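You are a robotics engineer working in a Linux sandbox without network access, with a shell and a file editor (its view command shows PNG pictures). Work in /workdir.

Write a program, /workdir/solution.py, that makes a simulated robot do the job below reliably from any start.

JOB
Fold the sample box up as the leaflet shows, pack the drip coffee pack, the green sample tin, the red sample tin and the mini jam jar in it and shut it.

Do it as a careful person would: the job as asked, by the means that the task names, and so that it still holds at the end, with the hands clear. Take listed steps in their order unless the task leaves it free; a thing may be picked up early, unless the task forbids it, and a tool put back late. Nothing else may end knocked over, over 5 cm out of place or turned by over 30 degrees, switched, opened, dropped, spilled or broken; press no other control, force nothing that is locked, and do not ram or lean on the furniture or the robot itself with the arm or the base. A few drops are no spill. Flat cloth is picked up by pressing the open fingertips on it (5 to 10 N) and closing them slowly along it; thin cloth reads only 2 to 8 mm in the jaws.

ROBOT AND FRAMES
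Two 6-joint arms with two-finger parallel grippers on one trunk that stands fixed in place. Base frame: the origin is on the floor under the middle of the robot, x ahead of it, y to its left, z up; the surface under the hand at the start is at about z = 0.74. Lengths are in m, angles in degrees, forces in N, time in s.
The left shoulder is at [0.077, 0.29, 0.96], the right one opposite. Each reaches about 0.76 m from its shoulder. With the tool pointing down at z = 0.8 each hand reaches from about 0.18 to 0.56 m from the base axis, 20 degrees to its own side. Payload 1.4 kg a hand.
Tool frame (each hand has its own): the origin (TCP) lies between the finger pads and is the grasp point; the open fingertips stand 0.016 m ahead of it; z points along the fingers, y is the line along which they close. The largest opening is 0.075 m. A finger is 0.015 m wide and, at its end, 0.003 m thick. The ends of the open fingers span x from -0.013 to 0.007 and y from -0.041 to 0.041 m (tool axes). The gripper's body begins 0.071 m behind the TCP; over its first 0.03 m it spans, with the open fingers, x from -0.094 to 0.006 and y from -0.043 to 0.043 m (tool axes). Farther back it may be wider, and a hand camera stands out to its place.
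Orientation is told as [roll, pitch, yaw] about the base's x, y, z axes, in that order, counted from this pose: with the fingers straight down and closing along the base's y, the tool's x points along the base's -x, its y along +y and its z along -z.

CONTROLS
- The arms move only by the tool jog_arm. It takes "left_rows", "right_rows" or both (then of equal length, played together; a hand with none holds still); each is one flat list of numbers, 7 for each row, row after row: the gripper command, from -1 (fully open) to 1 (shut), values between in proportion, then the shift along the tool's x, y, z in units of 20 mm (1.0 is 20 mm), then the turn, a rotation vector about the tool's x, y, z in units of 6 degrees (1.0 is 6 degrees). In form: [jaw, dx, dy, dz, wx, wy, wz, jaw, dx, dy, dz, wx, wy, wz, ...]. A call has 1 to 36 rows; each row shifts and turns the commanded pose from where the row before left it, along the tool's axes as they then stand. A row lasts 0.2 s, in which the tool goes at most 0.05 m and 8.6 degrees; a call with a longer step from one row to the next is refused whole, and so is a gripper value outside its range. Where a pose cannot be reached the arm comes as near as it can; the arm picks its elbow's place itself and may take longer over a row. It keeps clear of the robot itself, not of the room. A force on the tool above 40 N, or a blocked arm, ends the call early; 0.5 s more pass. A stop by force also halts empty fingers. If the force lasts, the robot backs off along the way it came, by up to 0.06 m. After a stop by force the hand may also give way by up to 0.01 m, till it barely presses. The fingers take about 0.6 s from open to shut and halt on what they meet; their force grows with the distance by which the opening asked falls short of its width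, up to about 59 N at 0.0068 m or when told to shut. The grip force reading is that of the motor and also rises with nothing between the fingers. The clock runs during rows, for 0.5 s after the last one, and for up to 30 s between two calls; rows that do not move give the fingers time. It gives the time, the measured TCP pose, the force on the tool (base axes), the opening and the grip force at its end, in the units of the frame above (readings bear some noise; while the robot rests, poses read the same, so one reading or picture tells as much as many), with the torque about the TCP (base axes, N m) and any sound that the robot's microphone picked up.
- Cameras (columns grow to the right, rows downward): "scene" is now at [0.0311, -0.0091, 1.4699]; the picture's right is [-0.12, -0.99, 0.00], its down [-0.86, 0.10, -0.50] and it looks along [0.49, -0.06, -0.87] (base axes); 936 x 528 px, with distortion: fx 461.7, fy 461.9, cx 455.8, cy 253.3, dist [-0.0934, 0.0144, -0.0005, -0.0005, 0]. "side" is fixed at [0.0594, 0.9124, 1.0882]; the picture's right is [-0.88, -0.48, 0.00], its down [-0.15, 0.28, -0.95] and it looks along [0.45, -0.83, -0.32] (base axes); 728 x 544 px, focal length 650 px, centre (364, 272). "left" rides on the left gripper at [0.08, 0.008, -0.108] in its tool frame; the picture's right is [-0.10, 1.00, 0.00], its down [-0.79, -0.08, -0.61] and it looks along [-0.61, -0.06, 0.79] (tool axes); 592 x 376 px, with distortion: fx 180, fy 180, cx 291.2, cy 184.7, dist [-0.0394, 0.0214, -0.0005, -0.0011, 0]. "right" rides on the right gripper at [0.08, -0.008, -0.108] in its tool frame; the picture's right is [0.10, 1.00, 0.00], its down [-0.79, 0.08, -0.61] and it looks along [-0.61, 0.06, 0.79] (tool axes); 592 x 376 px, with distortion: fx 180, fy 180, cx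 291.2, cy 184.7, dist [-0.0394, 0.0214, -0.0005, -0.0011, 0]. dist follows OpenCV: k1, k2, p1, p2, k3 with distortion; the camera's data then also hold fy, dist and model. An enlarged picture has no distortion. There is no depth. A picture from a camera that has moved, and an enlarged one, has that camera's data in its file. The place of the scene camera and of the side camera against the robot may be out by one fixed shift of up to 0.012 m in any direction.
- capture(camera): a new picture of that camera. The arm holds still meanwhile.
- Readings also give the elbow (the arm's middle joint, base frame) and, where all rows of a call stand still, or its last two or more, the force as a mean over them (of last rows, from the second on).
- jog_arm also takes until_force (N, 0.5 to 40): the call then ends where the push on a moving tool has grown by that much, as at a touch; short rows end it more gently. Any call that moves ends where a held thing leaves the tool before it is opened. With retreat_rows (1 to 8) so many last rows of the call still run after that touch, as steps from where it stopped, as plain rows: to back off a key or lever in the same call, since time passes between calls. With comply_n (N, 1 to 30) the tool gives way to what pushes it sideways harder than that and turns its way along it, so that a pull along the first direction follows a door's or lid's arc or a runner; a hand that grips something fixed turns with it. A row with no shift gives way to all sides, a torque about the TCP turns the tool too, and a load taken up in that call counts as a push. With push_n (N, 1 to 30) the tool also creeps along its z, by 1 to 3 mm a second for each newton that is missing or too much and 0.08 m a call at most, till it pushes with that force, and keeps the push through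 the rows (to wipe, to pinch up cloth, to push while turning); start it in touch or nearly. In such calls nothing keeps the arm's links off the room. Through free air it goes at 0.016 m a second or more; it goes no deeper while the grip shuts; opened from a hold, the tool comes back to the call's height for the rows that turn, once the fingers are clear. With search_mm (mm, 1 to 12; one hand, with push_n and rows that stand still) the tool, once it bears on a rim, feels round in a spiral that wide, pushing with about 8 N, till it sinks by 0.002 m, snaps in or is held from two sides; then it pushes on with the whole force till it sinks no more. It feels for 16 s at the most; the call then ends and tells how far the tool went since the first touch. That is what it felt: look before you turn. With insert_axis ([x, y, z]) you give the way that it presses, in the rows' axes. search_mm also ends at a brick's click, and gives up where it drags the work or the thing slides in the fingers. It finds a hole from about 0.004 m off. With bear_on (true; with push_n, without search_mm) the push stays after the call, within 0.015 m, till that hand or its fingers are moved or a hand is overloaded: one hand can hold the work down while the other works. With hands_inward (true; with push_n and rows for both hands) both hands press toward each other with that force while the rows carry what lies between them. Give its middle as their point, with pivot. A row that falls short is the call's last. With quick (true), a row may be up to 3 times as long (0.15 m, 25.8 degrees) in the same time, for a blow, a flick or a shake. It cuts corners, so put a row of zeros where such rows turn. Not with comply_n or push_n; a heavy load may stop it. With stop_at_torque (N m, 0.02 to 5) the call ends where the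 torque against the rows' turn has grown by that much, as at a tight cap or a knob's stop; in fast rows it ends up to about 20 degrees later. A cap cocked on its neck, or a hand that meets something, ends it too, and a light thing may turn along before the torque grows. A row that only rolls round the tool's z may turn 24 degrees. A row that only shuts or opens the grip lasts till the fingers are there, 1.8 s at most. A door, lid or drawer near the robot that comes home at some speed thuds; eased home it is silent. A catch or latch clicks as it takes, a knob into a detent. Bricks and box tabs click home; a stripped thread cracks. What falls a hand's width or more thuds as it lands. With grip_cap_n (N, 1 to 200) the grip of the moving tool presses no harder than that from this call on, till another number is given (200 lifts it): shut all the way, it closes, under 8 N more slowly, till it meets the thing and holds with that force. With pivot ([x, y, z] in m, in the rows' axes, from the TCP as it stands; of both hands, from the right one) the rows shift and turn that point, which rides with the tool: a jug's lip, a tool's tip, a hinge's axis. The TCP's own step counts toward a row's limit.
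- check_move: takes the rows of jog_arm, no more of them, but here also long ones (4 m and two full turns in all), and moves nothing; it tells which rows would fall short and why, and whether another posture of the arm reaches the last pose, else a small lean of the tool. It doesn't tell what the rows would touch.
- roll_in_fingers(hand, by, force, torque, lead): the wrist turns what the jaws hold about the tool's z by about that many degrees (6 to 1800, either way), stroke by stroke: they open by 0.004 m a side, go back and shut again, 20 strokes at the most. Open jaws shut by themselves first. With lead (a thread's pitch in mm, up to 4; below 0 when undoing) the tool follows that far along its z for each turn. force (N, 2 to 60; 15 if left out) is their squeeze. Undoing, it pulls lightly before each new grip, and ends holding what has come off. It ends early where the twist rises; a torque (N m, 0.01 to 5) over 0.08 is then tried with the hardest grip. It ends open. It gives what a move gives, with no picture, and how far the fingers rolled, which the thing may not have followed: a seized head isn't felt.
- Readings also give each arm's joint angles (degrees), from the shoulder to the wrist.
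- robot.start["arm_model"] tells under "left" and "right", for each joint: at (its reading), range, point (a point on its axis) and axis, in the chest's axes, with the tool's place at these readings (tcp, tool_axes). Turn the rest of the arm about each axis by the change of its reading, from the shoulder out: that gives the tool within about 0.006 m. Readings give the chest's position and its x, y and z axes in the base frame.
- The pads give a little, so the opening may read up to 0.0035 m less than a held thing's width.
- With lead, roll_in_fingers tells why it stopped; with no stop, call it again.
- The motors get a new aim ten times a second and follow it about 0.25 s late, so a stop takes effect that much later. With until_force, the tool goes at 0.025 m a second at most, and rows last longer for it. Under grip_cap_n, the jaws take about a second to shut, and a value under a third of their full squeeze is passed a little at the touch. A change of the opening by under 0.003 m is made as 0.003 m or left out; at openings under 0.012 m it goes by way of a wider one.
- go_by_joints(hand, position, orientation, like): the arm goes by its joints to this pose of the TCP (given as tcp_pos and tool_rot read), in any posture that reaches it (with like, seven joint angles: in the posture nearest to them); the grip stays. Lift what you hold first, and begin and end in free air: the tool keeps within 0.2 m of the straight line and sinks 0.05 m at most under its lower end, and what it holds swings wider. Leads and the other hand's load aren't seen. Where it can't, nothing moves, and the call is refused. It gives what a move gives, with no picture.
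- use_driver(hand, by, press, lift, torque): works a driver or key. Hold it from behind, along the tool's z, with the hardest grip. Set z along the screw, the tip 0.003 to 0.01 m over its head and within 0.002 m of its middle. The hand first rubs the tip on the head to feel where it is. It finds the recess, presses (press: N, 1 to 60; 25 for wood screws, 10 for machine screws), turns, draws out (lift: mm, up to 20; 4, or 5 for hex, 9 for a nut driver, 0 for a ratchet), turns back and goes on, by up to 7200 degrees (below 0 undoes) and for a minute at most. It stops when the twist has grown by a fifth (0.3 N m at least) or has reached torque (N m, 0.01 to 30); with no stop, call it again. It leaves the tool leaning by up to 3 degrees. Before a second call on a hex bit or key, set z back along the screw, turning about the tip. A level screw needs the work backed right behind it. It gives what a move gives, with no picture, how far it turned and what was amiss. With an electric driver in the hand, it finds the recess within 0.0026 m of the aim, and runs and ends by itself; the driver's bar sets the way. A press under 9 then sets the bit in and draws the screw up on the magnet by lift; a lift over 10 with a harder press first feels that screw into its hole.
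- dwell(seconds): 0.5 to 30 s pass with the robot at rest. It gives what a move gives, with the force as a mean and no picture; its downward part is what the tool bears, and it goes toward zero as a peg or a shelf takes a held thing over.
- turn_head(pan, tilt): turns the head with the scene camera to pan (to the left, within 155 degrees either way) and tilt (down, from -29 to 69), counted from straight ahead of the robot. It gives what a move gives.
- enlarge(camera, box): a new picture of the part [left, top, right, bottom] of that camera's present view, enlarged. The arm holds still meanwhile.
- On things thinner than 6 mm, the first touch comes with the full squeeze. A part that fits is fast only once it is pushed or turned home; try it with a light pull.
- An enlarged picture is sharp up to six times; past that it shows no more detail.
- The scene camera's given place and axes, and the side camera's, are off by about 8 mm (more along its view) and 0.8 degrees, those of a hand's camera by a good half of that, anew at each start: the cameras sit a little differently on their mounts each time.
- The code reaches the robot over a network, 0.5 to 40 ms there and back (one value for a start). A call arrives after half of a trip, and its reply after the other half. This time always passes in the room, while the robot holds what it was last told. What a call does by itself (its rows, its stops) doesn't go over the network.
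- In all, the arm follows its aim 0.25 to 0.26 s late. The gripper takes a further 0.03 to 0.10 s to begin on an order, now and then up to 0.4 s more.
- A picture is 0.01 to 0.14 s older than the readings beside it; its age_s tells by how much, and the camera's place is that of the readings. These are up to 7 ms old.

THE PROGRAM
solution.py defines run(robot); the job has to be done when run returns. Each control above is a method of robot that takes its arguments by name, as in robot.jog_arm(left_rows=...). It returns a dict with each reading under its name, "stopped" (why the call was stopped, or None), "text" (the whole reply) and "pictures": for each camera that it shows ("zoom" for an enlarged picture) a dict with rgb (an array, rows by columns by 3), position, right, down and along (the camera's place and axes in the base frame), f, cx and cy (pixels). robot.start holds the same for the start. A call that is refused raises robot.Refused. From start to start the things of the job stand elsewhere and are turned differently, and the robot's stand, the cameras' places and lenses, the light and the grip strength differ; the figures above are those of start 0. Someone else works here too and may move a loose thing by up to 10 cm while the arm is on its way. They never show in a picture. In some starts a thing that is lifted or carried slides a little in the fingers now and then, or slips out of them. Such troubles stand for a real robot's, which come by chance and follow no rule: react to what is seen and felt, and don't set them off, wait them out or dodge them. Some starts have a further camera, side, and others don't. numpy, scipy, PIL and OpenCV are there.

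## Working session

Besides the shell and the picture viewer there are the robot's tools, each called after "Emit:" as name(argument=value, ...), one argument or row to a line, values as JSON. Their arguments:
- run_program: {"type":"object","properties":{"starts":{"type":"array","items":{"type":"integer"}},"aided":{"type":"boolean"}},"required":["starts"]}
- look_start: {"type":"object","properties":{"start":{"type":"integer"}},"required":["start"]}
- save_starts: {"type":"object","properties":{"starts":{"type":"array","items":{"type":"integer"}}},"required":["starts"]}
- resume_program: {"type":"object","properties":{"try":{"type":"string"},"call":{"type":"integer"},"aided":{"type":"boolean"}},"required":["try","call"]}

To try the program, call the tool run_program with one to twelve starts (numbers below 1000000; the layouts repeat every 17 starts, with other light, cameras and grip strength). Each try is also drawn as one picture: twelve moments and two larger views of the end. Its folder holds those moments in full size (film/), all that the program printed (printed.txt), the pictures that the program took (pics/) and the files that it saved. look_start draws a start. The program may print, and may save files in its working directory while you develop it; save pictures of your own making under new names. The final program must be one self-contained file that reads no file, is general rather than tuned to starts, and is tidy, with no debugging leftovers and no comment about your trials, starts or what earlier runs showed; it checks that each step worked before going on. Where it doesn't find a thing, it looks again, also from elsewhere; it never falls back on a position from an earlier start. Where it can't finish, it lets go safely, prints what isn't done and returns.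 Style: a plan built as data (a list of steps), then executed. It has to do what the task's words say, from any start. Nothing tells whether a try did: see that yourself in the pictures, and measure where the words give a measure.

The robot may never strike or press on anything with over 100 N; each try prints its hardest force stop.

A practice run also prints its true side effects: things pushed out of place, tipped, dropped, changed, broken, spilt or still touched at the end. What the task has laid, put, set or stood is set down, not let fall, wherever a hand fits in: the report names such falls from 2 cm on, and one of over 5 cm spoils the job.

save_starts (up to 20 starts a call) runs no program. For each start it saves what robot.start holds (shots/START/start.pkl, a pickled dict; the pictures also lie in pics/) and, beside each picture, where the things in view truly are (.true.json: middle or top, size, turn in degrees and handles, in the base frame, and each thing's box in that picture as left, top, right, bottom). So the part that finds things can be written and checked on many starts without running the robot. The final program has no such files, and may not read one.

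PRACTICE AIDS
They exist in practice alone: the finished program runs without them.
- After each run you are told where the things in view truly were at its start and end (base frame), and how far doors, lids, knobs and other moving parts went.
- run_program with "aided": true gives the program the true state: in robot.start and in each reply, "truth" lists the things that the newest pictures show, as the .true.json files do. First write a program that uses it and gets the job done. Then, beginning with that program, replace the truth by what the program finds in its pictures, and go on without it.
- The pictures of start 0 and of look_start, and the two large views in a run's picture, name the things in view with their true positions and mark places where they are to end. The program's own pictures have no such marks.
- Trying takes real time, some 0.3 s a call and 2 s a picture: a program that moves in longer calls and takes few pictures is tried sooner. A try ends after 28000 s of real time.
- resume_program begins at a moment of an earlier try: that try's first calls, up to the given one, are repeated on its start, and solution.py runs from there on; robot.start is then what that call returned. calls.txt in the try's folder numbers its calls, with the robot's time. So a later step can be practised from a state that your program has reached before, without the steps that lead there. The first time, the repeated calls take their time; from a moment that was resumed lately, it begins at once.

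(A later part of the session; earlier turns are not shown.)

View /workdir/m.png

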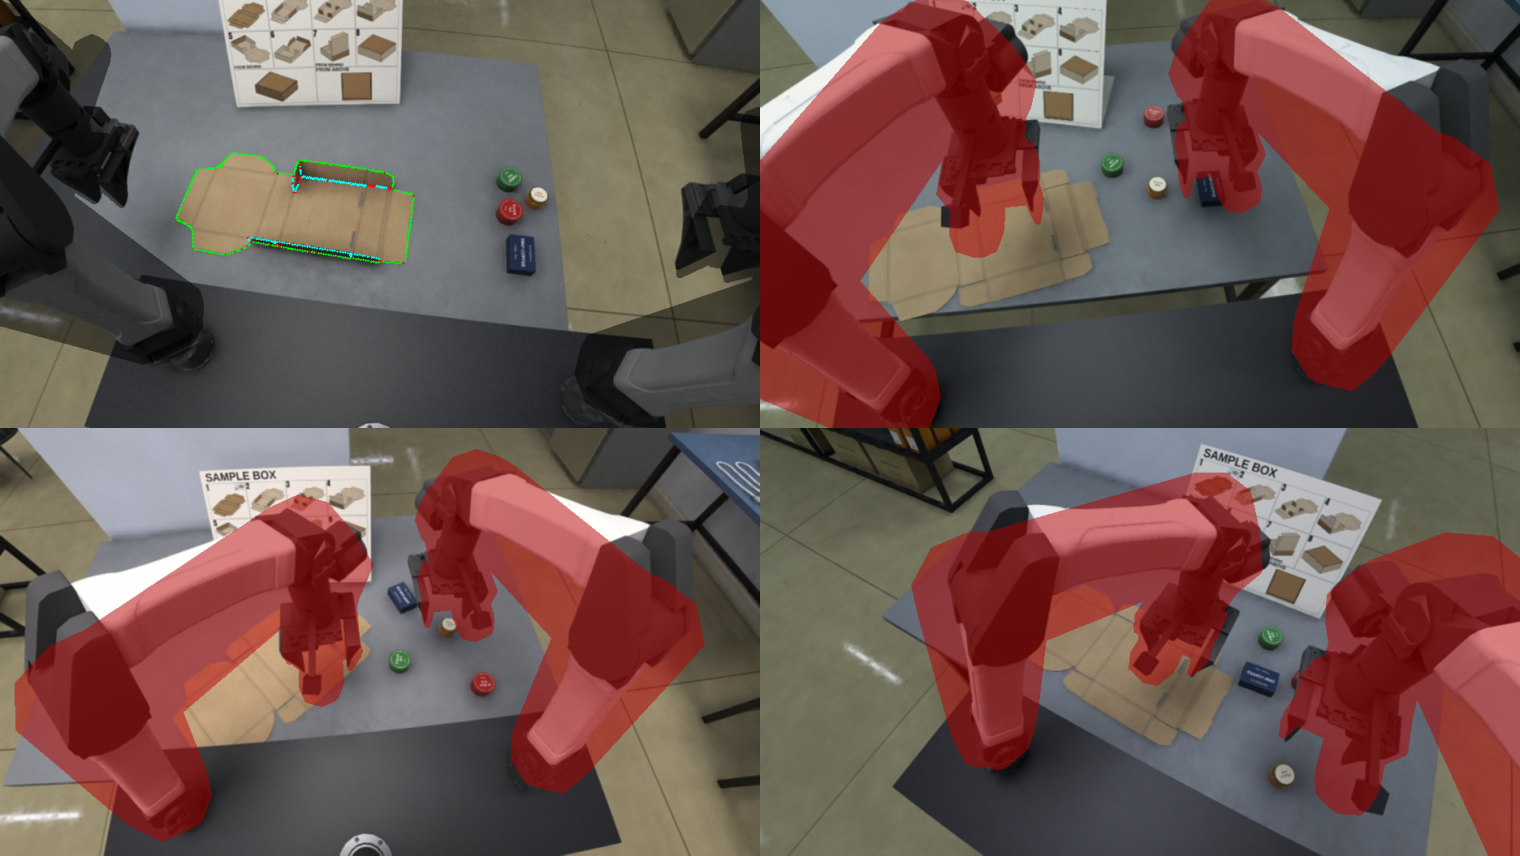

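```bash
cd /workdir; ls; ls src dev; wc -l src/*.py dev/*.py; cat src/a_model.py
```

```text
__pycache__
dev
log.txt
m.png
m0.png
m1.png
m2.png
pics
runs
shots
solution.py
src
start0
dev:
build.sh
dry.py
fitarm.py
fitk.py
geom0.py
k.py
last.sh
lib0.py
lib1.py
logs.sh
mock.py
mont.py
ops1.py
pnp.py
rect.py
tail.py
top.py
vt.py

src:
a_model.py
b_sight.py
b_things.py
c_hand.py
d_job.py
e_move.py
f_fold.py
z_plan.py
   208 src/a_model.py
   247 src/b_sight.py
   124 src/b_things.py
   327 src/c_hand.py
   118 src/d_job.py
   223 src/e_move.py
   155 src/f_fold.py
    16 src/z_plan.py
    45 dev/dry.py
    35 dev/fitarm.py
    18 dev/fitk.py
    16 dev/geom0.py
    10 dev/k.py
   100 dev/lib0.py
   143 dev/lib1.py
    40 dev/mock.py
    12 dev/mont.py
   181 dev/ops1.py
    68 dev/pnp.py
    15 dev/rect.py
   110 dev/tail.py
    25 dev/top.py
    54 dev/vt.py
  2290 total
"""Fold the sample box as its leaflet shows, pack the four samples and shut it.

The box is an articulated model that is fitted to the pictures before and after each
step.  The soft arms are first calibrated against the flat blank; they then press by
being commanded beyond the work, as far as the joints' stiffness asks for.

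Box frame: origin in the middle of the base, x from the left to the right side wall,
y from the front wall to the lid.  Lengths are in m and angles in degrees unless noted.
"""
from dataclasses import dataclass, field, replace
from functools import partial

import cv2
import numpy as np
from scipy.ndimage import map_coordinates
from scipy.optimize import least_squares
from scipy.spatial.transform import Rotation

X, Y, Z = np.eye(3)
NONE = np.zeros(3)
HANDS = ("left", "right")
TABLE = 0.74        # height of the table top
HALF = 0.0015       # half the card's thickness
TIP = 0.016         # from the TCP to the fingertips
OPEN = 0.075        # widest opening of the jaws


class Trouble(Exception):
    """A step cannot go on as planned."""


# --------------------------------------------------------------------------- geometry

def turn(axis, degrees):
    """Rotation matrix about a unit axis."""
    return cv2.Rodrigues(np.radians(degrees) * np.asarray(axis, float))[0]


def twist(vector):
    """Rotation matrix of a rotation vector in radians."""
    return cv2.Rodrigues(np.asarray(vector, float))[0]


def between(first, second):
    """Rotation vector (radians, axes of `first`) from one orientation to another."""
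    return Rotation.from_matrix(first.T @ second).as_rotvec()


def tool(roll=0, pitch=0, yaw=0):
    """Tool axes for the robot's roll, pitch and yaw."""
    return turn(Z, yaw) @ turn(Y, pitch) @ turn(X, roll) @ np.diag([-1.0, 1, -1])


def angles_of(axes):
    return Rotation.from_matrix(axes @ np.diag([-1.0, 1, -1])).as_euler("xyz", degrees=True)


def cos(degrees):
    return np.cos(np.radians(degrees))


def sin(degrees):
    return np.sin(np.radians(degrees))


def ray(degrees):
    return np.array([cos(degrees), sin(degrees)])


def unit(vectors):
    return vectors / (np.linalg.norm(vectors, axis=-1, keepdims=True) + 1e-12)


def dot(a, b):
    return (a * b).sum(-1)


# ---------------------------------------------------------------------------- the box

class Panel:
    """A convex piece of the flat blank, hinged to its parent (given in mm)."""

    def __init__(self, parent, hinge, outward, outline):
        self.parent = parent
        self.hinge = np.r_[hinge, 0] / 1000
        self.outward = np.r_[outward, 0.0]
        self.axis = np.cross(self.outward, Z)
        self.outline = np.c_[outline, np.zeros(len(outline))] / 1000
        self.middle = self.outline.mean(0)
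        self.sides = np.roll(self.outline, -1, 0) - self.outline
        normals = unit(np.cross(self.sides, Z))
        self.normals = normals * np.sign(dot(normals, self.outline - self.middle))[:, None]
        self.limits = dot(self.normals, self.outline)
        self.length = ((self.outline - self.hinge) @ self.outward).max()

    def holds(self, points):
        """Which points of the flat blank lie on this panel."""
        return (points @ self.normals.T <= self.limits).all(-1)


def blank():
    """The panels of the blank, parents first."""
    def across(parent, near, far, width, end=None):
        end = end or width
        return Panel(parent, (0, near), (0, np.sign(near)),
                     [(-width, near), (width, near), (end, far), (-end, far)])

    panels = {"base": Panel(None, (0, 0), (0, 1), [(-86.5, -79), (86.5, -79), (86.5, 79), (-86.5, 79)]),
              "front wall": across("base", -79, -129.4, 88),
              "wall top": across("front wall", -129.4, -136, 84.4),
              "inner wall": across("wall top", -136, -183.3, 84.4, 81.1),
              "back wall": across("base", 79, 129.5, 88),
              "lid": across("back wall", 129.5, 277.8, 82.6),
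              "flap": across("lid", 277.8, 319.5, 77, 65.5)}
    wall = np.array([(86.5, -76), (137, -76), (137, 76), (86.5, 76)])
    ear = np.array([(90, 76), (135.1, 76), (135.1, 114.2), (125.3, 134.3), (90, 134.3)])
    wing = np.array([(81.5, 136.3), (90.2, 138), (99, 143), (106.4, 151.9), (115.1, 165),
                     (124.2, 181.7), (124.2, 254.6), (81.5, 271)])
    for side, s in (("right", 1), ("left", -1)):
        panels[side + " wall"] = Panel("base", (86.5 * s, 0), (s, 0), wall * (s, 1))
        panels[side + " wing"] = Panel("lid", (81.5 * s, 205), (s, 0), wing * (s, 1))
        for end, e in (("back", 1), ("front", -1)):
            panels[f"{side} {end} ear"] = Panel(side + " wall", (112 * s, 76 * e), (0, e), ear * (s, e))
    return panels


PANELS = blank()
NAMES = list(PANELS)


def carried_by(name):
    """The panel and all that hang from it."""
    return [name] + [n for child, p in PANELS.items() if p.parent == name for n in carried_by(child)]


def rim_points(step=0.005):
    """Points along every panel's outline: panel index, place, outward normal."""
    index, places, normals = [], [], []
    for i, panel in enumerate(PANELS.values()):
        for corner, side, normal in zip(panel.outline, panel.sides, panel.normals):
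            length = np.linalg.norm(side)
            for s in np.linspace(0.004, length - 0.004, int(length / step)) * (length > 0.009):
                index.append(i)
                places.append(corner + side * s / length)
                normals.append(normal)
    return np.array(index), np.array(places), np.array(normals)


def face_points(step=0.01):
    """Points spread over every panel's face: panel index, place."""
    grid = np.stack(np.meshgrid(np.arange(-0.135, 0.14, step), np.arange(-0.185, 0.32, step), [0.0]), -1)
    grid = grid.reshape(-1, 3)
    inner = [grid[(grid @ p.normals.T < p.limits - 0.004).all(1)] for p in PANELS.values()]
    return np.repeat(np.arange(len(inner)), [len(g) for g in inner]), np.vstack(inner)


RIM = rim_points()
FACES = face_points()


class Box:
    """Where the box lies and how far each crease is folded."""

    def __init__(self, place, yaw, angle=None):
        self.centre = np.r_[place[:2], TABLE + HALF]
        self.yaw = yaw
        self.angle = dict(angle or dict.fromkeys(NAMES, 0.0))

    def copy(self):
        return Box(self.centre, self.yaw, self.angle)

    @property
    def axes(self):
        return turn(Z, self.yaw)

    def at(self, x, y, z=0.0):
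        return self.centre + self.axes @ [x, y, z]

    def of(self, points):
        return (points - self.centre) @ self.axes

    def frames(self):
        """Rotation and shift of each panel, from the flat blank to the base frame."""
        found = {"base": (self.axes, self.centre)}
        for name in NAMES[1:]:
            panel = PANELS[name]
            axes, shift = found[panel.parent]
            fold = turn(panel.axis, self.angle[name])
            found[name] = axes @ fold, shift + axes @ (panel.hinge - fold @ panel.hinge)
        return np.array([f[0] for f in found.values()]), np.array([f[1] for f in found.values()])

    def outlines(self):
        return [p.outline @ axes.T + shift for p, axes, shift in zip(PANELS.values(), *self.frames())]


def first_hit(frames, eye, points, skip):
    """For the rays from `eye` through `points`: how far behind each point the nearest
    panel other than `skip` lies (inf for none), and that panel's index."""
    rays = points - eye
    far = np.linalg.norm(rays, axis=1)
    depth = np.full((len(NAMES), len(points)), np.inf)
    for i, (panel, axes, shift) in enumerate(zip(PANELS.values(), *frames)):
        start, way = (eye - shift) @ axes, rays @ axes
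        share = -start[2] / np.where(np.abs(way[:, 2]) < 1e-9, 1e-9, way[:, 2])
        hit = (share > 0) & (skip != i) & panel.holds(start + share[:, None] * way)
        depth[i, hit] = (share[hit] - 1) * far[hit]
    return depth.min(0), depth.argmin(0)
```

```bash
cd /workdir; cat src/b_sight.py
```

```text
# --------------------------------------------------------------------------- pictures

class View:
    """A picture, its camera, and colour measures that are taken against the table's."""

    def __init__(self, picture, table=None):
        self.rgb = cv2.GaussianBlur(np.asarray(picture["rgb"], np.float32), (0, 0), 0.7)
        self.eye = np.array(picture["position"], float)
        self.axes = Rotation.from_matrix(np.c_[picture["right"], picture["down"], picture["along"]]).as_matrix()
        self.focal = np.array([picture["f"], picture.get("fy", picture["f"])])
        self.middle = np.array([picture["cx"], picture["cy"]]) - 0.5
        self.dist = picture.get("dist", np.zeros(5))
        self.size = np.array(self.rgb.shape[1::-1])
        self.free = np.ones(self.rgb.shape[:2], np.uint8)
        self.table = table
        self.sway = (0.001, 0.4)    # how far the camera may be from its pose, m and degrees

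    def project(self, points):
        """Pixel places of points; those behind the camera fall far outside."""
        local = (np.asarray(points) - self.eye) @ self.axes
        depth = np.maximum(local[..., 2], 0.2 * np.linalg.norm(local, axis=-1))
        x, y = local[..., 0] / depth, local[..., 1] / depth
        k1, k2, p1, p2, k3 = self.dist
        r = x * x + y * y
        gain = 1 + r * (k1 + r * (k2 + r * k3))
        flat = np.stack([x * gain + 2 * p1 * x * y + p2 * (r + 2 * x * x),
                         y * gain + p1 * (r + 2 * y * y) + 2 * p2 * x * y], -1)
        return np.where((local[..., 2] < depth)[..., None], -9e3, flat * self.focal + self.middle)

    @staticmethod
    def read(image, pixels, order=1):
        return map_coordinates(image, [pixels[..., 1], pixels[..., 0]], order=order, cval=0)

    def hide(self, points, margin=7):
        """Leave out the part of the picture that the hull of these points covers."""
        pixels = self.project(points)
        pixels = pixels[pixels[:, 0] > -9e3].round().astype(np.int32)
        if len(pixels):
            cv2.fillConvexPoly(self.free, cv2.convexHull(pixels), 0)
            cv2.polylines(self.free, [cv2.convexHull(pixels)], True, 0, 2 * margin)

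    def classify(self):
        """Tell card, bare table and other things apart."""
        if self.table is None:
            self.table = self.table_colour()
        self.colour = self.rgb / self.table.astype(np.float32)
        red, green, blue = np.moveaxis(self.colour, -1, 0)
        self.light = self.colour.mean(-1) + 0.02
        self.warm = red - blue
        hue = self.warm / self.light
        self.card = ((hue > 0.42) & (red - green > 0.17 * self.light) & (green > 1.08 * blue)
                     & (green > 0.5 * red) & (self.free > 0)).astype(np.uint8)
        self.bare = ((np.abs(hue) < 0.17) & (np.abs(red + blue - 2 * green) < 0.2 * self.light)
                     & (self.light > 0.5) & (self.light < 1.42) & (self.free > 0)).astype(np.uint8)
        return self

    def table_colour(self):
        """The commonest bluish grey on the table top before the robot."""
        pixels = self.project(table_grid((0.28, 0.55), (-0.35, 0.55), 0.006)).reshape(-1, 2)
        pixels = pixels[self.read(self.free, pixels, 0) > 0].round().astype(int)
        colours = self.rgb[pixels[:, 1], pixels[:, 0]] + 1
        tones = np.log(np.c_[colours[:, 0] / colours[:, 2], colours.mean(1) ** 0.25])
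        usable = (tones[:, 0] < 0.12) & (colours.mean(1) > 0.45 * np.percentile(colours.mean(1), 80))
        colours, tones = colours[usable], tones[usable]
        if len(colours) < 50:
            raise Trouble("the table is not in view")
        near = np.abs(tones[::max(1, len(tones) // 300), None] - tones).max(-1) < 0.04
        return np.median(colours[near[near.sum(1).argmax()]], 0)

    def from_above(self, image, grid):
        pixels = self.project(grid).astype(np.float32)
        return cv2.remap(image, pixels[..., 0], pixels[..., 1], cv2.INTER_LINEAR)

    def on_plane(self, points, height=TABLE):
        """Where points appear on a level plane."""
        return self.eye + (points - self.eye) * ((height - self.eye[2]) / (points[..., 2:] - self.eye[2]))

    def nudge(self, shift, spin):
        self.eye = self.eye + shift
        self.axes = twist(spin) @ self.axes


def table_grid(xs, ys, step, height=TABLE):
    return np.stack(np.meshgrid(np.arange(*xs, step), np.arange(*ys, step), [height], indexing="ij"), -1)[:, :, 0]


class Edges:
    """The edges of the box model that a view should show, and the picture across them."""

    def __init__(self, view, box, ignore=()):
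        self.view, self.frames = view, box.frames()
        keep = ~np.isin(RIM[0], [NAMES.index(n) for n in ignore])
        index, place, normal = (a[keep] for a in RIM)
        axes, shift = self.frames[0][index], self.frames[1][index]
        place = np.einsum("nij,nj->ni", axes, place) + shift
        normal = np.einsum("nij,nj->ni", axes, normal)
        sight = unit(view.eye - place)
        face = axes[:, :, 2] * np.sign(dot(axes[:, :, 2], sight))[:, None]
        tangent = np.cross(face, normal)
        away = unit(np.cross(tangent, sight))
        away *= np.sign(dot(away, normal))[:, None]
        before, _ = first_hit(self.frames, view.eye, place - 0.003 * normal + HALF * face, index)
        behind, other = first_hit(self.frames, view.eye, place + 0.004 * away, index)
        level = np.abs(dot(self.frames[0][other, :, 2], face)) > 0.95
        place = place + HALF * face * (dot(normal, sight) < 0)[:, None]
        pixel = view.project(place)
        along = view.project(place + 0.001 * tangent) - pixel
        across = unit(along)[:, ::-1] * [1, -1]
        across *= np.sign(dot(across, view.project(place + 0.001 * away) - pixel))[:, None]
        keep = ((before > 0) & (behind > -0.008) & ~(level & (behind < 0.012))
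                & (view.read(view.free, pixel + 4 * across, 0) > 0) & (view.read(view.free, pixel - 4 * across, 0) > 0))
        self.index, self.place, self.pixel, self.across = index[keep], place[keep], pixel[keep], across[keep]
        self.outer = np.isinf(behind[keep])
        self.weight = np.clip(np.linalg.norm(along[keep], axis=1) / 0.7, 0.05, 1)

    def strength(self, reach):
        """How much the picture looks like each edge, at half-pixel offsets across it."""
        view = self.view
        offsets = np.arange(-reach - 3, reach + 3.1, 0.5)
        line = self.pixel[:, None] + offsets[:, None] * self.across[:, None]
        side = 1.8 * self.across[:, None, ::-1] * [1, -1]
        warm = sum(view.read(view.warm, line + k * side) for k in (-1, 0, 1)) / 3
        card, bare = view.read(view.card, line, 0), view.read(view.bare, line, 0)
        inner, outer = warm[:, 3:-9], warm[:, 9:-3]
        contrast = (inner - outer) / (np.maximum(np.maximum(inner, outer), 0) + 0.12)
        to_table = contrast * (card[:, :-12] | card[:, 3:-9] | card[:, 5:-7]) * bare[:, 12:]
        to_card = 1.6 * np.abs(contrast) * card[:, :-12] * card[:, 12:]
        known = (card | bare)[:, [len(offsets) // 2 - 6, len(offsets) // 2 + 6]].all(1)
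        return offsets[6:-6], np.where(self.outer[:, None], to_table, to_card), known

    def match(self, reach):
        """Offset in pixels of the likeliest edge for each point, and whether there is one."""
        offsets, strength, known = self.strength(reach)
        best = np.clip((strength * (1 - 0.4 * (offsets / (reach + 1)) ** 2)).argmax(1), 1, len(offsets) - 2)
        low, peak, high = (strength[np.arange(len(best)), best + k] for k in (-1, 0, 1))
        fine = np.clip((low - high) / (2 * np.minimum(low - 2 * peak + high, -1e-6)), -1, 1)
        return offsets[best] + 0.5 * fine, peak > 0.2, known

    def gradient(self):
        """Change of each edge's offset with the place of its point."""
        return np.stack([dot(self.view.project(self.place + 1e-4 * d) - self.pixel, self.across)
                         for d in np.eye(3)], 1) / 1e-4


def agreement(view, box, ignore=()):
    """A score for how well the model explains the view; it counts edge points."""
    edges = Edges(view, box, ignore)
    _, strength, known = edges.strength(1.5)
    score = (edges.weight * known) @ (np.minimum(strength.max(1) / 0.4, 1) - 0.45)
    keep = ~np.isin(FACES[0], [NAMES.index(n) for n in ignore])
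    index, place = (a[keep] for a in FACES)
    place = np.einsum("nij,nj->ni", edges.frames[0][index], place) + edges.frames[1][index]
    return score - 0.7 * view.read(view.bare, view.project(place), 0).sum()


def refine(views, box, reaches, slide=0.03, bend=None, ignore=()):
    """Fit the box's place, the cameras' poses and the creases named in `bend` to the edges.

    `slide`, each view's `sway` and the values of `bend` tell how uncertain they are; `reaches`
    are the distances (mm) over which edges are sought, round by round.  Returns for each
    view the share of the expected edges that were found, and their number."""
    bend = bend or {}
    sways = [[view.sway[0]] * 3 + [np.radians(view.sway[1])] * 3 for view in views]
    spread = np.r_[slide, slide, 8 * slide, np.radians(list(bend.values())), np.ravel(sways)]
    total = np.zeros(len(spread))
    for reach in reaches:
        blocks = []
        for k, view in enumerate(views):
            edges = Edges(view, box, ignore)
            pixels = max(2, round(0.001 * reach * view.focal[0] / np.linalg.norm(box.centre - view.eye)))
            offset, found, known = edges.match(pixels)
            grad = edges.gradient()
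            columns = [grad[:, :2], np.cross(edges.place - box.centre, grad)[:, 2:]]
            for name in bend:
                axes, shift = (f[NAMES.index(name)] for f in edges.frames)
                lever = edges.place - axes @ PANELS[name].hinge - shift
                moved = np.isin(edges.index, [NAMES.index(n) for n in carried_by(name)])
                columns.append((moved * (np.cross(lever, grad) @ axes @ PANELS[name].axis))[:, None])
            own = -np.c_[grad, np.cross(edges.place - view.eye, grad)]
            columns += [own * (i == k) for i in range(len(views))]
            blocks.append((np.hstack(columns) * spread, offset, found * edges.weight * np.where(edges.outer, 0.3, 0.06),
                           np.full(len(offset), pixels), edges.outer & known, edges.outer & found, np.full(len(offset), k)))
        jacobian, offset, trust, pixels, known, found, source = (np.concatenate(part) for part in zip(*blocks))
        step = np.zeros(len(spread))
        for share in np.geomspace(1, 1 / 6, 6):
            weight = trust / (1 + ((offset - jacobian @ step) / np.maximum(0.7, share * pixels)) ** 2)
            step = np.linalg.solve(jacobian.T @ (weight[:, None] * jacobian) + np.eye(len(step)),
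                                   jacobian.T @ (weight * offset) - total)
        found &= np.abs(offset - jacobian @ step) < 1.5
        total += step
        place, creases, cameras = np.split(step * spread, [3, 3 + len(bend)])
        box.centre[:2] += place[:2]
        box.yaw += np.degrees(place[2])
        for name, change in zip(bend, creases):
            box.angle[name] += np.degrees(change)
        for view, change in zip(views, cameras.reshape(-1, 6)):
            view.nudge(change[:3], change[3:])
    counts = np.bincount(source[found], minlength=len(views))
    return counts / np.maximum(np.bincount(source[known | found], minlength=len(views)), 1), counts


def search_box(view, box, yaws, reach=1.0, step=0.004):
    """Find the box by its silhouette, within `reach` of where it was thought to be."""
    grid = table_grid((-0.1, 0.95), (-0.5, 0.95), step)
    evidence = view.from_above(view.card.astype(np.float32) - view.bare, grid)
    distance = np.linalg.norm((grid - box.centre)[..., :2], axis=-1)
    half = int(0.36 / step)
    best = (-np.inf,)
    for yaw in yaws:
        trial = Box(box.centre, yaw, box.angle)
        shape = np.zeros((2 * half + 1,) * 2, np.float32)
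        for outline in trial.outlines():
            cells = (view.on_plane(outline) - box.centre)[:, 1::-1] / step + half
            cv2.fillConvexPoly(shape, (cells * 16).round().astype(np.int32), 1, shift=4)
        pattern = 1.6 * shape - 0.6 * cv2.dilate(shape, np.ones((9, 9)))
        score = cv2.filter2D(evidence, -1, pattern, borderType=cv2.BORDER_CONSTANT) / np.abs(pattern).sum()
        score -= 0.1 * distance + (distance > reach)
        cell = np.unravel_index(score.argmax(), score.shape)
        best = max(best, (score[cell], yaw, tuple(grid[cell])))
    box.yaw, box.centre[:2] = best[1], best[2][:2]


def fit_box(views, box, unsure):
    """The box as the views show it, or None.  `unsure` gives the range of each crease that may have moved."""
    loose = [n for name in unsure for n in carried_by(name)]
    bend = {name: 8 if name in unsure else 3 for name in NAMES[1:] if name in unsure or box.angle[name] > 12}
    cameras, fits = [(view.eye, view.axes) for view in views], []
    for reach in (0, 0.05, 0.25):
        trial = box.copy()
        for view, camera in zip(views, cameras):
            view.eye, view.axes = camera
        if reach:
            search_box(views[0], trial, box.yaw + np.linspace(-1, 1, 21) * (10 + 140 * reach), reach)
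        refine(views[:1], trial, (22, 14, 8), ignore=loose)
        refine(views, trial, (8, 5, 3), ignore=loose)
        for name in list(unsure) * min(2, len(unsure)):
            angles = np.arange(*unsure[name], 4.0)
            trials = [Box(trial.centre, trial.yaw, {**trial.angle, name: angle}) for angle in angles]
            trial.angle[name] = angles[np.argmax([sum(agreement(view, t) for view in views) for t in trials])]
        shares, counts = refine(views, trial, (6, 4, 2, 2), bend=bend)
        share = (counts.sum() / np.maximum(counts / np.maximum(shares, 0.01), 1).sum())
        if share > 0.7 and counts.sum() > 50:
            fits.append((share * counts.sum(), reach, trial))
            if share > 0.82:
                break
    return max(fits)[2] if fits else None
```

```bash
cd /workdir; cat src/c_hand.py
```

```text
# --------------------------------------------------------------------------- the arms

JOINTS = [0, 1, 3, 4, 5, 6]                             # the third reading is a dummy
STIFFNESS = np.array([80, 80, 80, 10, 10, 10.0])        # of the joint servos, N m / rad
FLEX = np.array([0.03, 0.03, 0.03, 0.55, 0.55, 0.55])   # unseen by the encoders, degrees / N m
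MASSES = np.array([1.47, 0.98, 0.47, 0.4, 0.75])        # links and gripper, kg
SPARE = np.array([2, 2, 18, 2, 2, 2])                   # of each joint's range, degrees
DECK = (0.185, 0.865)                                   # the hands stay ahead of or above the robot's deck
BULK = np.array([(0.08, 0, -0.108)] + [(x, y, -0.071) for x in (0.006, -0.094) for y in (-0.043, 0.043)])


@dataclass
class Aim:
    """Where a fingertip is to be and what it is to exert there.

    `finger` is -1 or 1 for the finger on that side of the tool's y, 0 for between them.
    `squeeze` asks the jaws for that much less than `width`."""
    tip: np.ndarray
    axes: np.ndarray
    width: float = OPEN
    finger: int = 0
    force: np.ndarray = field(default_factory=NONE.copy)
    torque: np.ndarray = field(default_factory=NONE.copy)
    squeeze: float = 0.0
    rows: int = 1

    @property
    def tcp(self):
        return self.tip - self.axes @ [0, self.finger * self.width / 2, TIP]

    @property
    def jaw(self):
        return float(np.clip(1 - 2 * (self.width - self.squeeze) / OPEN, -1, 1))

    def but(self, **changes):
        return replace(self, **changes)

    def raised(self, height):
        """The same pose higher up, and exerting nothing."""
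        return Aim(self.tip + height * Z, self.axes, self.width, self.finger, squeeze=self.squeeze)


class Arm:
    """Kinematics of one arm, with the errors that calibration finds."""

    def __init__(self, start, name):
        model = start["arm_model"][name]
        self.home, self.range = np.array(model["at"])[JOINTS], np.array(model["range"])[JOINTS]
        self.points = np.array(model["point"])[JOINTS] + start["chest position"]
        self.spindles = unit(np.array(model["axis"])[JOINTS])
        self.tcp = np.array(model["tcp"]) + start["chest position"]
        self.tool = Rotation.from_matrix(np.array(model["tool_axes"]).T).as_matrix()
        self.offsets, self.shift = np.zeros(6), np.zeros(3)

    def forward(self, joints):
        """TCP, tool axes, and a point on and the direction of each joint's axis."""
        axes, shift, points, spindles = np.eye(3), np.zeros(3), [], []
        for point, spindle, angle in zip(self.points, self.spindles, joints - self.home):
            points.append(axes @ point + shift)
            spindles.append(axes @ spindle)
            rotation = turn(spindle, angle)
            axes, shift = axes @ rotation, shift + axes @ (point - rotation @ point)
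        return axes @ self.tcp + shift, axes @ self.tool, np.array(points), np.array(spindles)

    def inverse(self, tcp, axes, joints):
        """Joint angles near the given ones for a pose, and by how far they miss it."""
        for _ in range(60):
            place, now, points, spindles = self.forward(joints)
            error = np.r_[tcp - place, 0.2 * now @ between(now, axes)]
            if np.linalg.norm(error) < 5e-5:
                break
            jacobian = np.r_[np.cross(spindles, place - points).T, 0.2 * spindles.T]
            step = np.degrees(np.linalg.solve(jacobian.T @ jacobian + 2e-5 * np.eye(6), jacobian.T @ error))
            joints = np.clip(joints + step * min(1, 25 / np.abs(step).max()), *self.range.T)
        return joints, np.linalg.norm(error)

    def loads(self, joints, aim=None):
        """Torques on the joints from the arm's weight, and those that an aim's push needs."""
        tcp, axes, points, spindles = self.forward(joints)
        centres = np.array([(points[1] + points[2]) / 2, (points[2] + points[3]) / 2, points[4], points[5],
                            tcp + axes @ [-0.03, 0, -0.09]])
        beyond = np.arange(5) >= np.arange(6)[:, None] - 1
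        weight = -9.81 * (np.cross(spindles[:, None], centres - points[:, None])[..., 2] * beyond) @ MASSES
        if aim is None:
            return weight, np.zeros(6)
        contact = tcp + axes @ [0, aim.finger * aim.width / 2, TIP]
        return weight, np.cross(spindles, contact - points) @ aim.force + spindles @ aim.torque

    def command(self, aim, joints):
        """Joint command for an aim, the true joint angles there, and the miss."""
        joints, miss = self.inverse(aim.tcp - self.shift, aim.axes, joints)
        weight, push = self.loads(joints, aim)
        return joints - self.offsets - FLEX * (weight - push) + np.degrees(push / STIFFNESS), joints, miss

    def true_pose(self, joints, aim=None):
        weight, push = self.loads(joints, aim)
        tcp, axes, _, _ = self.forward(joints + self.offsets + FLEX * (weight - push))
        return tcp + self.shift, axes


class Hand:
    """Moves one arm by aims and takes its camera's pictures."""

    def __init__(self, link, name):
        self.link, self.name = link, name
        self.arm = Arm(link.state, name)
        self.mount = np.zeros(6)
        self.table = None
        self.aim = None
        self.trim = np.zeros(6)
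        self.target = self.reading
        self.adrift = True

    @property
    def reading(self):
        return np.array(self.link.state[self.name + "_tcp_pos"]), tool(*self.link.state[self.name + "_tool_rot"])

    @property
    def joints(self):
        return np.array(self.link.state[self.name + "_joint angles"])[JOINTS]

    @property
    def width(self):
        return min(self.link.state[self.name + "_opening"], OPEN)

    @property
    def axes(self):
        return self.arm.true_pose(self.joints, self.aim)[1]

    def tip(self, finger=0):
        tcp, axes = self.arm.true_pose(self.joints, self.aim)
        return tcp + axes @ [0, finger * self.width / 2, TIP]

    def here(self, **changes):
        """An aim at the present pose."""
        return Aim(self.tip(), self.axes, self.width).but(**changes)

    def solve(self, aim, joints=None):
        """Joint command and true joint angles for an aim, or None where it is out of reach."""
        for seed in (self.joints if joints is None else joints, np.array([0, 60, 60, 40, 90, 0.0])):
            command, found, miss = self.arm.command(aim, seed)
            if miss < 0.003:
                return command, found
        return None

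    def can(self, *aims):
        """Whether the arm has room for these aims, within its joints' range and clear of its deck."""
        for aim in aims:
            x, _, z = (aim.tcp + BULK @ aim.axes.T).T
            solved = None if ((x < DECK[0]) & (z < DECK[1])).any() else self.solve(aim)
            if solved is None or (np.abs(solved[0] - self.arm.range.mean(1)) > np.ptp(self.arm.range, axis=1) / 2 - SPARE).any():
                return False
        return True

    def bearable(self, aim, limit=0.09):
        """The aim with no more force than a command within `limit` of it gives."""
        solved = self.solve(aim)
        lead = np.linalg.norm(self.arm.forward(solved[0])[0] - self.arm.forward(solved[1] - self.arm.offsets)[0]) if solved else 0
        share = limit / max(lead, limit)
        return aim.but(force=share * aim.force, torque=share * aim.torque)

    def move(self, *aims, step=0.03, swing=7, rest=1, grip=None):
        """Go through the aims in straight lines; tells whether the arm ran to the end."""
        rows, joints, (tcp, axes) = [], self.joints, self.target
        for aim in aims:
            solved = self.solve(aim, joints)
            if solved is None:
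                raise Trouble(f"the {self.name} hand cannot reach {aim.tip.round(3)}")
            joints = solved[1]
            goal, goal_axes, _, _ = self.arm.forward(solved[0] + self.trim)
            spin = between(axes, goal_axes)
            count = max(aim.rows, int(np.ceil(max(np.linalg.norm(goal - tcp) / step,
                                                  np.degrees(np.linalg.norm(spin)) / swing))))
            for _ in range(count):
                rows.append([aim.jaw, *(axes.T @ (goal - tcp) / count / 0.02), *(np.degrees(spin) / count / 6)])
                axes = axes @ twist(spin / count)
            tcp = goal
        rows += [[aims[-1].jaw] + [0] * 6] * rest
        self.aim, self.target = aims[-1], (tcp, axes)
        options = {} if grip is None else {"grip_cap_n": grip}
        for first in range(0, len(rows), 36):
            flat = [float(value) for row in rows[first:first + 36] for value in row]
            reply = self.link.call("jog_arm", **{self.name + "_rows": flat}, **options)
            if reply["stopped"] or any("out of reach" in key for key in reply):
                self.aim, self.target, self.adrift = self.aim.raised(0), self.reading, True
                self.trim = np.zeros(6)
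                return False
        return True

    def insist(self, *aims, **options):
        """Move, and after a stop go on to the last aim."""
        return self.move(*aims, **options) or self.move(aims[-1], **options)

    def swing_to(self, aim):
        """Go by the joints through free air; the grip stays."""
        solved = self.solve(aim)
        if solved is None:
            raise Trouble(f"the {self.name} hand cannot reach {aim.tip.round(3)}")
        tcp, axes, _, _ = self.arm.forward(solved[0])
        self.trim = np.zeros(6)
        try:
            reply = self.link.call("go_by_joints", hand=self.name, position=tcp.tolist(),
                                   orientation=angles_of(axes).tolist(), like=np.insert(solved[0], 2, 0).tolist())
        except self.link.robot.Refused:
            self.insist(aim)
            return
        self.aim, self.adrift = aim, bool(reply["stopped"])
        self.target = self.reading if self.adrift else (tcp, axes)

    def rise(self, height):
        """Go straight up, if the fingertips are lower than this above the table."""
        self.trim = np.zeros(6)
        lack = TABLE + height - min(self.tip(-1)[2], self.tip(1)[2])
        for share in (1, 0.8, 0.6):
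            aim = self.here(tip=self.tip() + share * lack * Z)
            if lack > 0.006 and self.solve(aim):
                self.insist(aim, rest=0)
                return

    def let_go(self, height=0.07):
        """Stop pressing and go straight up."""
        self.insist(self.aim.raised(0), self.aim.raised(height), rest=0)

    def travel(self, aim, height=0.085):
        """Go to an aim in free air, over the box."""
        if np.linalg.norm((aim.tip - self.tip(aim.finger))[:2]) > 0.03 or \
                np.linalg.norm(between(self.axes, aim.axes)) > 0.5:
            self.rise(height)
            self.swing_to(aim.raised(max(0, TABLE + height - aim.tip[2])))
        elif self.adrift:
            self.swing_to(self.here())
        self.trim = np.zeros(6)
        self.insist(aim)

    def follow(self, aims, offset=NONE, tolerance=0.004, most=0.03, tries=3, grip=None):
        """Go through aims under load, carrying along an offset that makes up for the arm's lag."""
        for aim in aims:
            for _ in range(tries):
                self.insist(aim.but(tip=aim.tip + offset), rest=0, step=0.02, grip=grip)
                error = aim.tip - self.tip(aim.finger)
                offset = offset + 0.85 * error
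                offset = offset * min(1, most / np.linalg.norm(offset))
                if np.linalg.norm(error) < tolerance:
                    break
        return offset

    def settle(self, tolerance=0.002):
        """Trim the joint command until the arm stands at its aim in spite of friction."""
        for _ in range(3):
            if np.linalg.norm(self.arm.true_pose(self.joints, self.aim)[0] - self.aim.tcp) < tolerance:
                break
            self.trim = self.trim + 0.7 * (self.solve(self.aim)[0] - self.joints)
            self.move(self.aim.but(rows=1))

    def camera_pose(self, joints, mounted, aim=None):
        """True place and axes of the camera, from its nominal pose in the tool frame."""
        tcp, axes = self.arm.true_pose(joints, aim)
        return tcp + axes @ (mounted[0] + self.mount[:3]), axes @ twist(self.mount[3:]) @ mounted[1]

    def parts(self, tcp, axes):
        """Corner points of the two fingers and of the body's front at a pose."""
        finger = np.array([(7, 0, 16), (-13, 0, 16), (7, 3, 16), (7, 16, -25), (7, 21, -52), (7, 0, -60),
                           (-60, 0, -35), (-80, 0, -70)]) / 1000 + self.width / 2 * Y
        body = np.array([(7, 42, -56), (10, 40, -82), (10, 30, -125)]) / 1000
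        return [tcp + part @ axes.T for part in (finger, finger * [1, -1, 1], np.r_[body, body * [1, -1, 1]])]

    def solids(self):
        """Corner points of solids that cover the whole arm."""
        tcp, axes = self.arm.true_pose(self.joints, self.aim)
        joints = self.arm.forward(self.joints + self.arm.offsets)[2] + self.arm.shift
        ball = unit(np.stack(np.meshgrid(*[(-1, 0, 1)] * 3), -1).reshape(-1, 3))
        wrist, camera, rod = tcp + np.array([(0, 0, -0.11), BULK[0], (-0.15, 0, -0.15)]) @ axes.T
        limbs = [(joints[1], joints[2], 0.06), (joints[2], joints[3], 0.055), (joints[3], joints[4], 0.055),
                 (joints[4], wrist, 0.045), (wrist, camera, 0.028), (wrist, rod, 0.022)]
        body = tcp + np.array([(x, y, z) for x in (-0.045, 0.02) for y in (-0.055, 0.055) for z in (-0.06, -0.1)]) @ axes.T
        return self.parts(tcp, axes) + [body] + [np.r_[a + radius * ball, b + radius * ball] for a, b, radius in limbs]

    def look(self, hidden=()):
        """A picture of the hand's camera, with the gripper and the `hidden` solids left out."""
        view = View(self.link.picture(self.name), self.table)
        tcp, axes = self.reading
        for part in self.parts(tcp, axes):
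            view.hide(part)
        view.joints, view.mounted = self.joints, (axes.T @ (view.eye - tcp), axes.T @ view.axes)
        view.eye, view.axes = self.camera_pose(view.joints, view.mounted, self.aim)
        for part in hidden:
            view.hide(part)
        self.table = view.classify().table
        return view

    def calibrate(self, views):
        """Find the joint offsets, the base's shift and the camera's mount from fitted views."""
        spread = np.r_[[3.0] * 6, 0.015, 0.015, 0.005, [0.005] * 3, [0.01] * 3]

        def misfit(values):
            self.arm.offsets, self.arm.shift, self.mount = np.split(values * spread, [6, 9])
            errors = []
            for view in views:
                eye, axes = self.camera_pose(view.joints, view.mounted)
                tip = view.mounted[1].T @ (TIP * Z - view.mounted[0])
                errors += [(view.eye + view.axes @ tip - eye - axes @ tip) / 0.001, between(axes, view.axes) / 0.005]
            return np.r_[np.ravel(errors), values]

        start = np.r_[self.arm.offsets, self.arm.shift, self.mount] / spread
        errors = misfit(least_squares(misfit, start, loss="soft_l1").x)[:-len(spread)]
        return 0.001 * np.linalg.norm(errors.reshape(-1, 2, 3)[:, 0], axis=1)


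class Link:
    """The robot's newest readings, and the clicks that it has heard."""

    def __init__(self, robot):
        self.robot, self.state, self.clicks = robot, dict(robot.start), 0

    def call(self, control, **arguments):
        reply = getattr(self.robot, control)(**arguments)
        self.state.update(reply)
        self.clicks += sum(line.count("click") for line in reply["text"].split("\n") if line.startswith("heard"))
        return reply

    def picture(self, camera):
        return self.robot.capture(camera=camera)["pictures"][camera]

    def wait(self, seconds):
        self.call("dwell", seconds=seconds)
```

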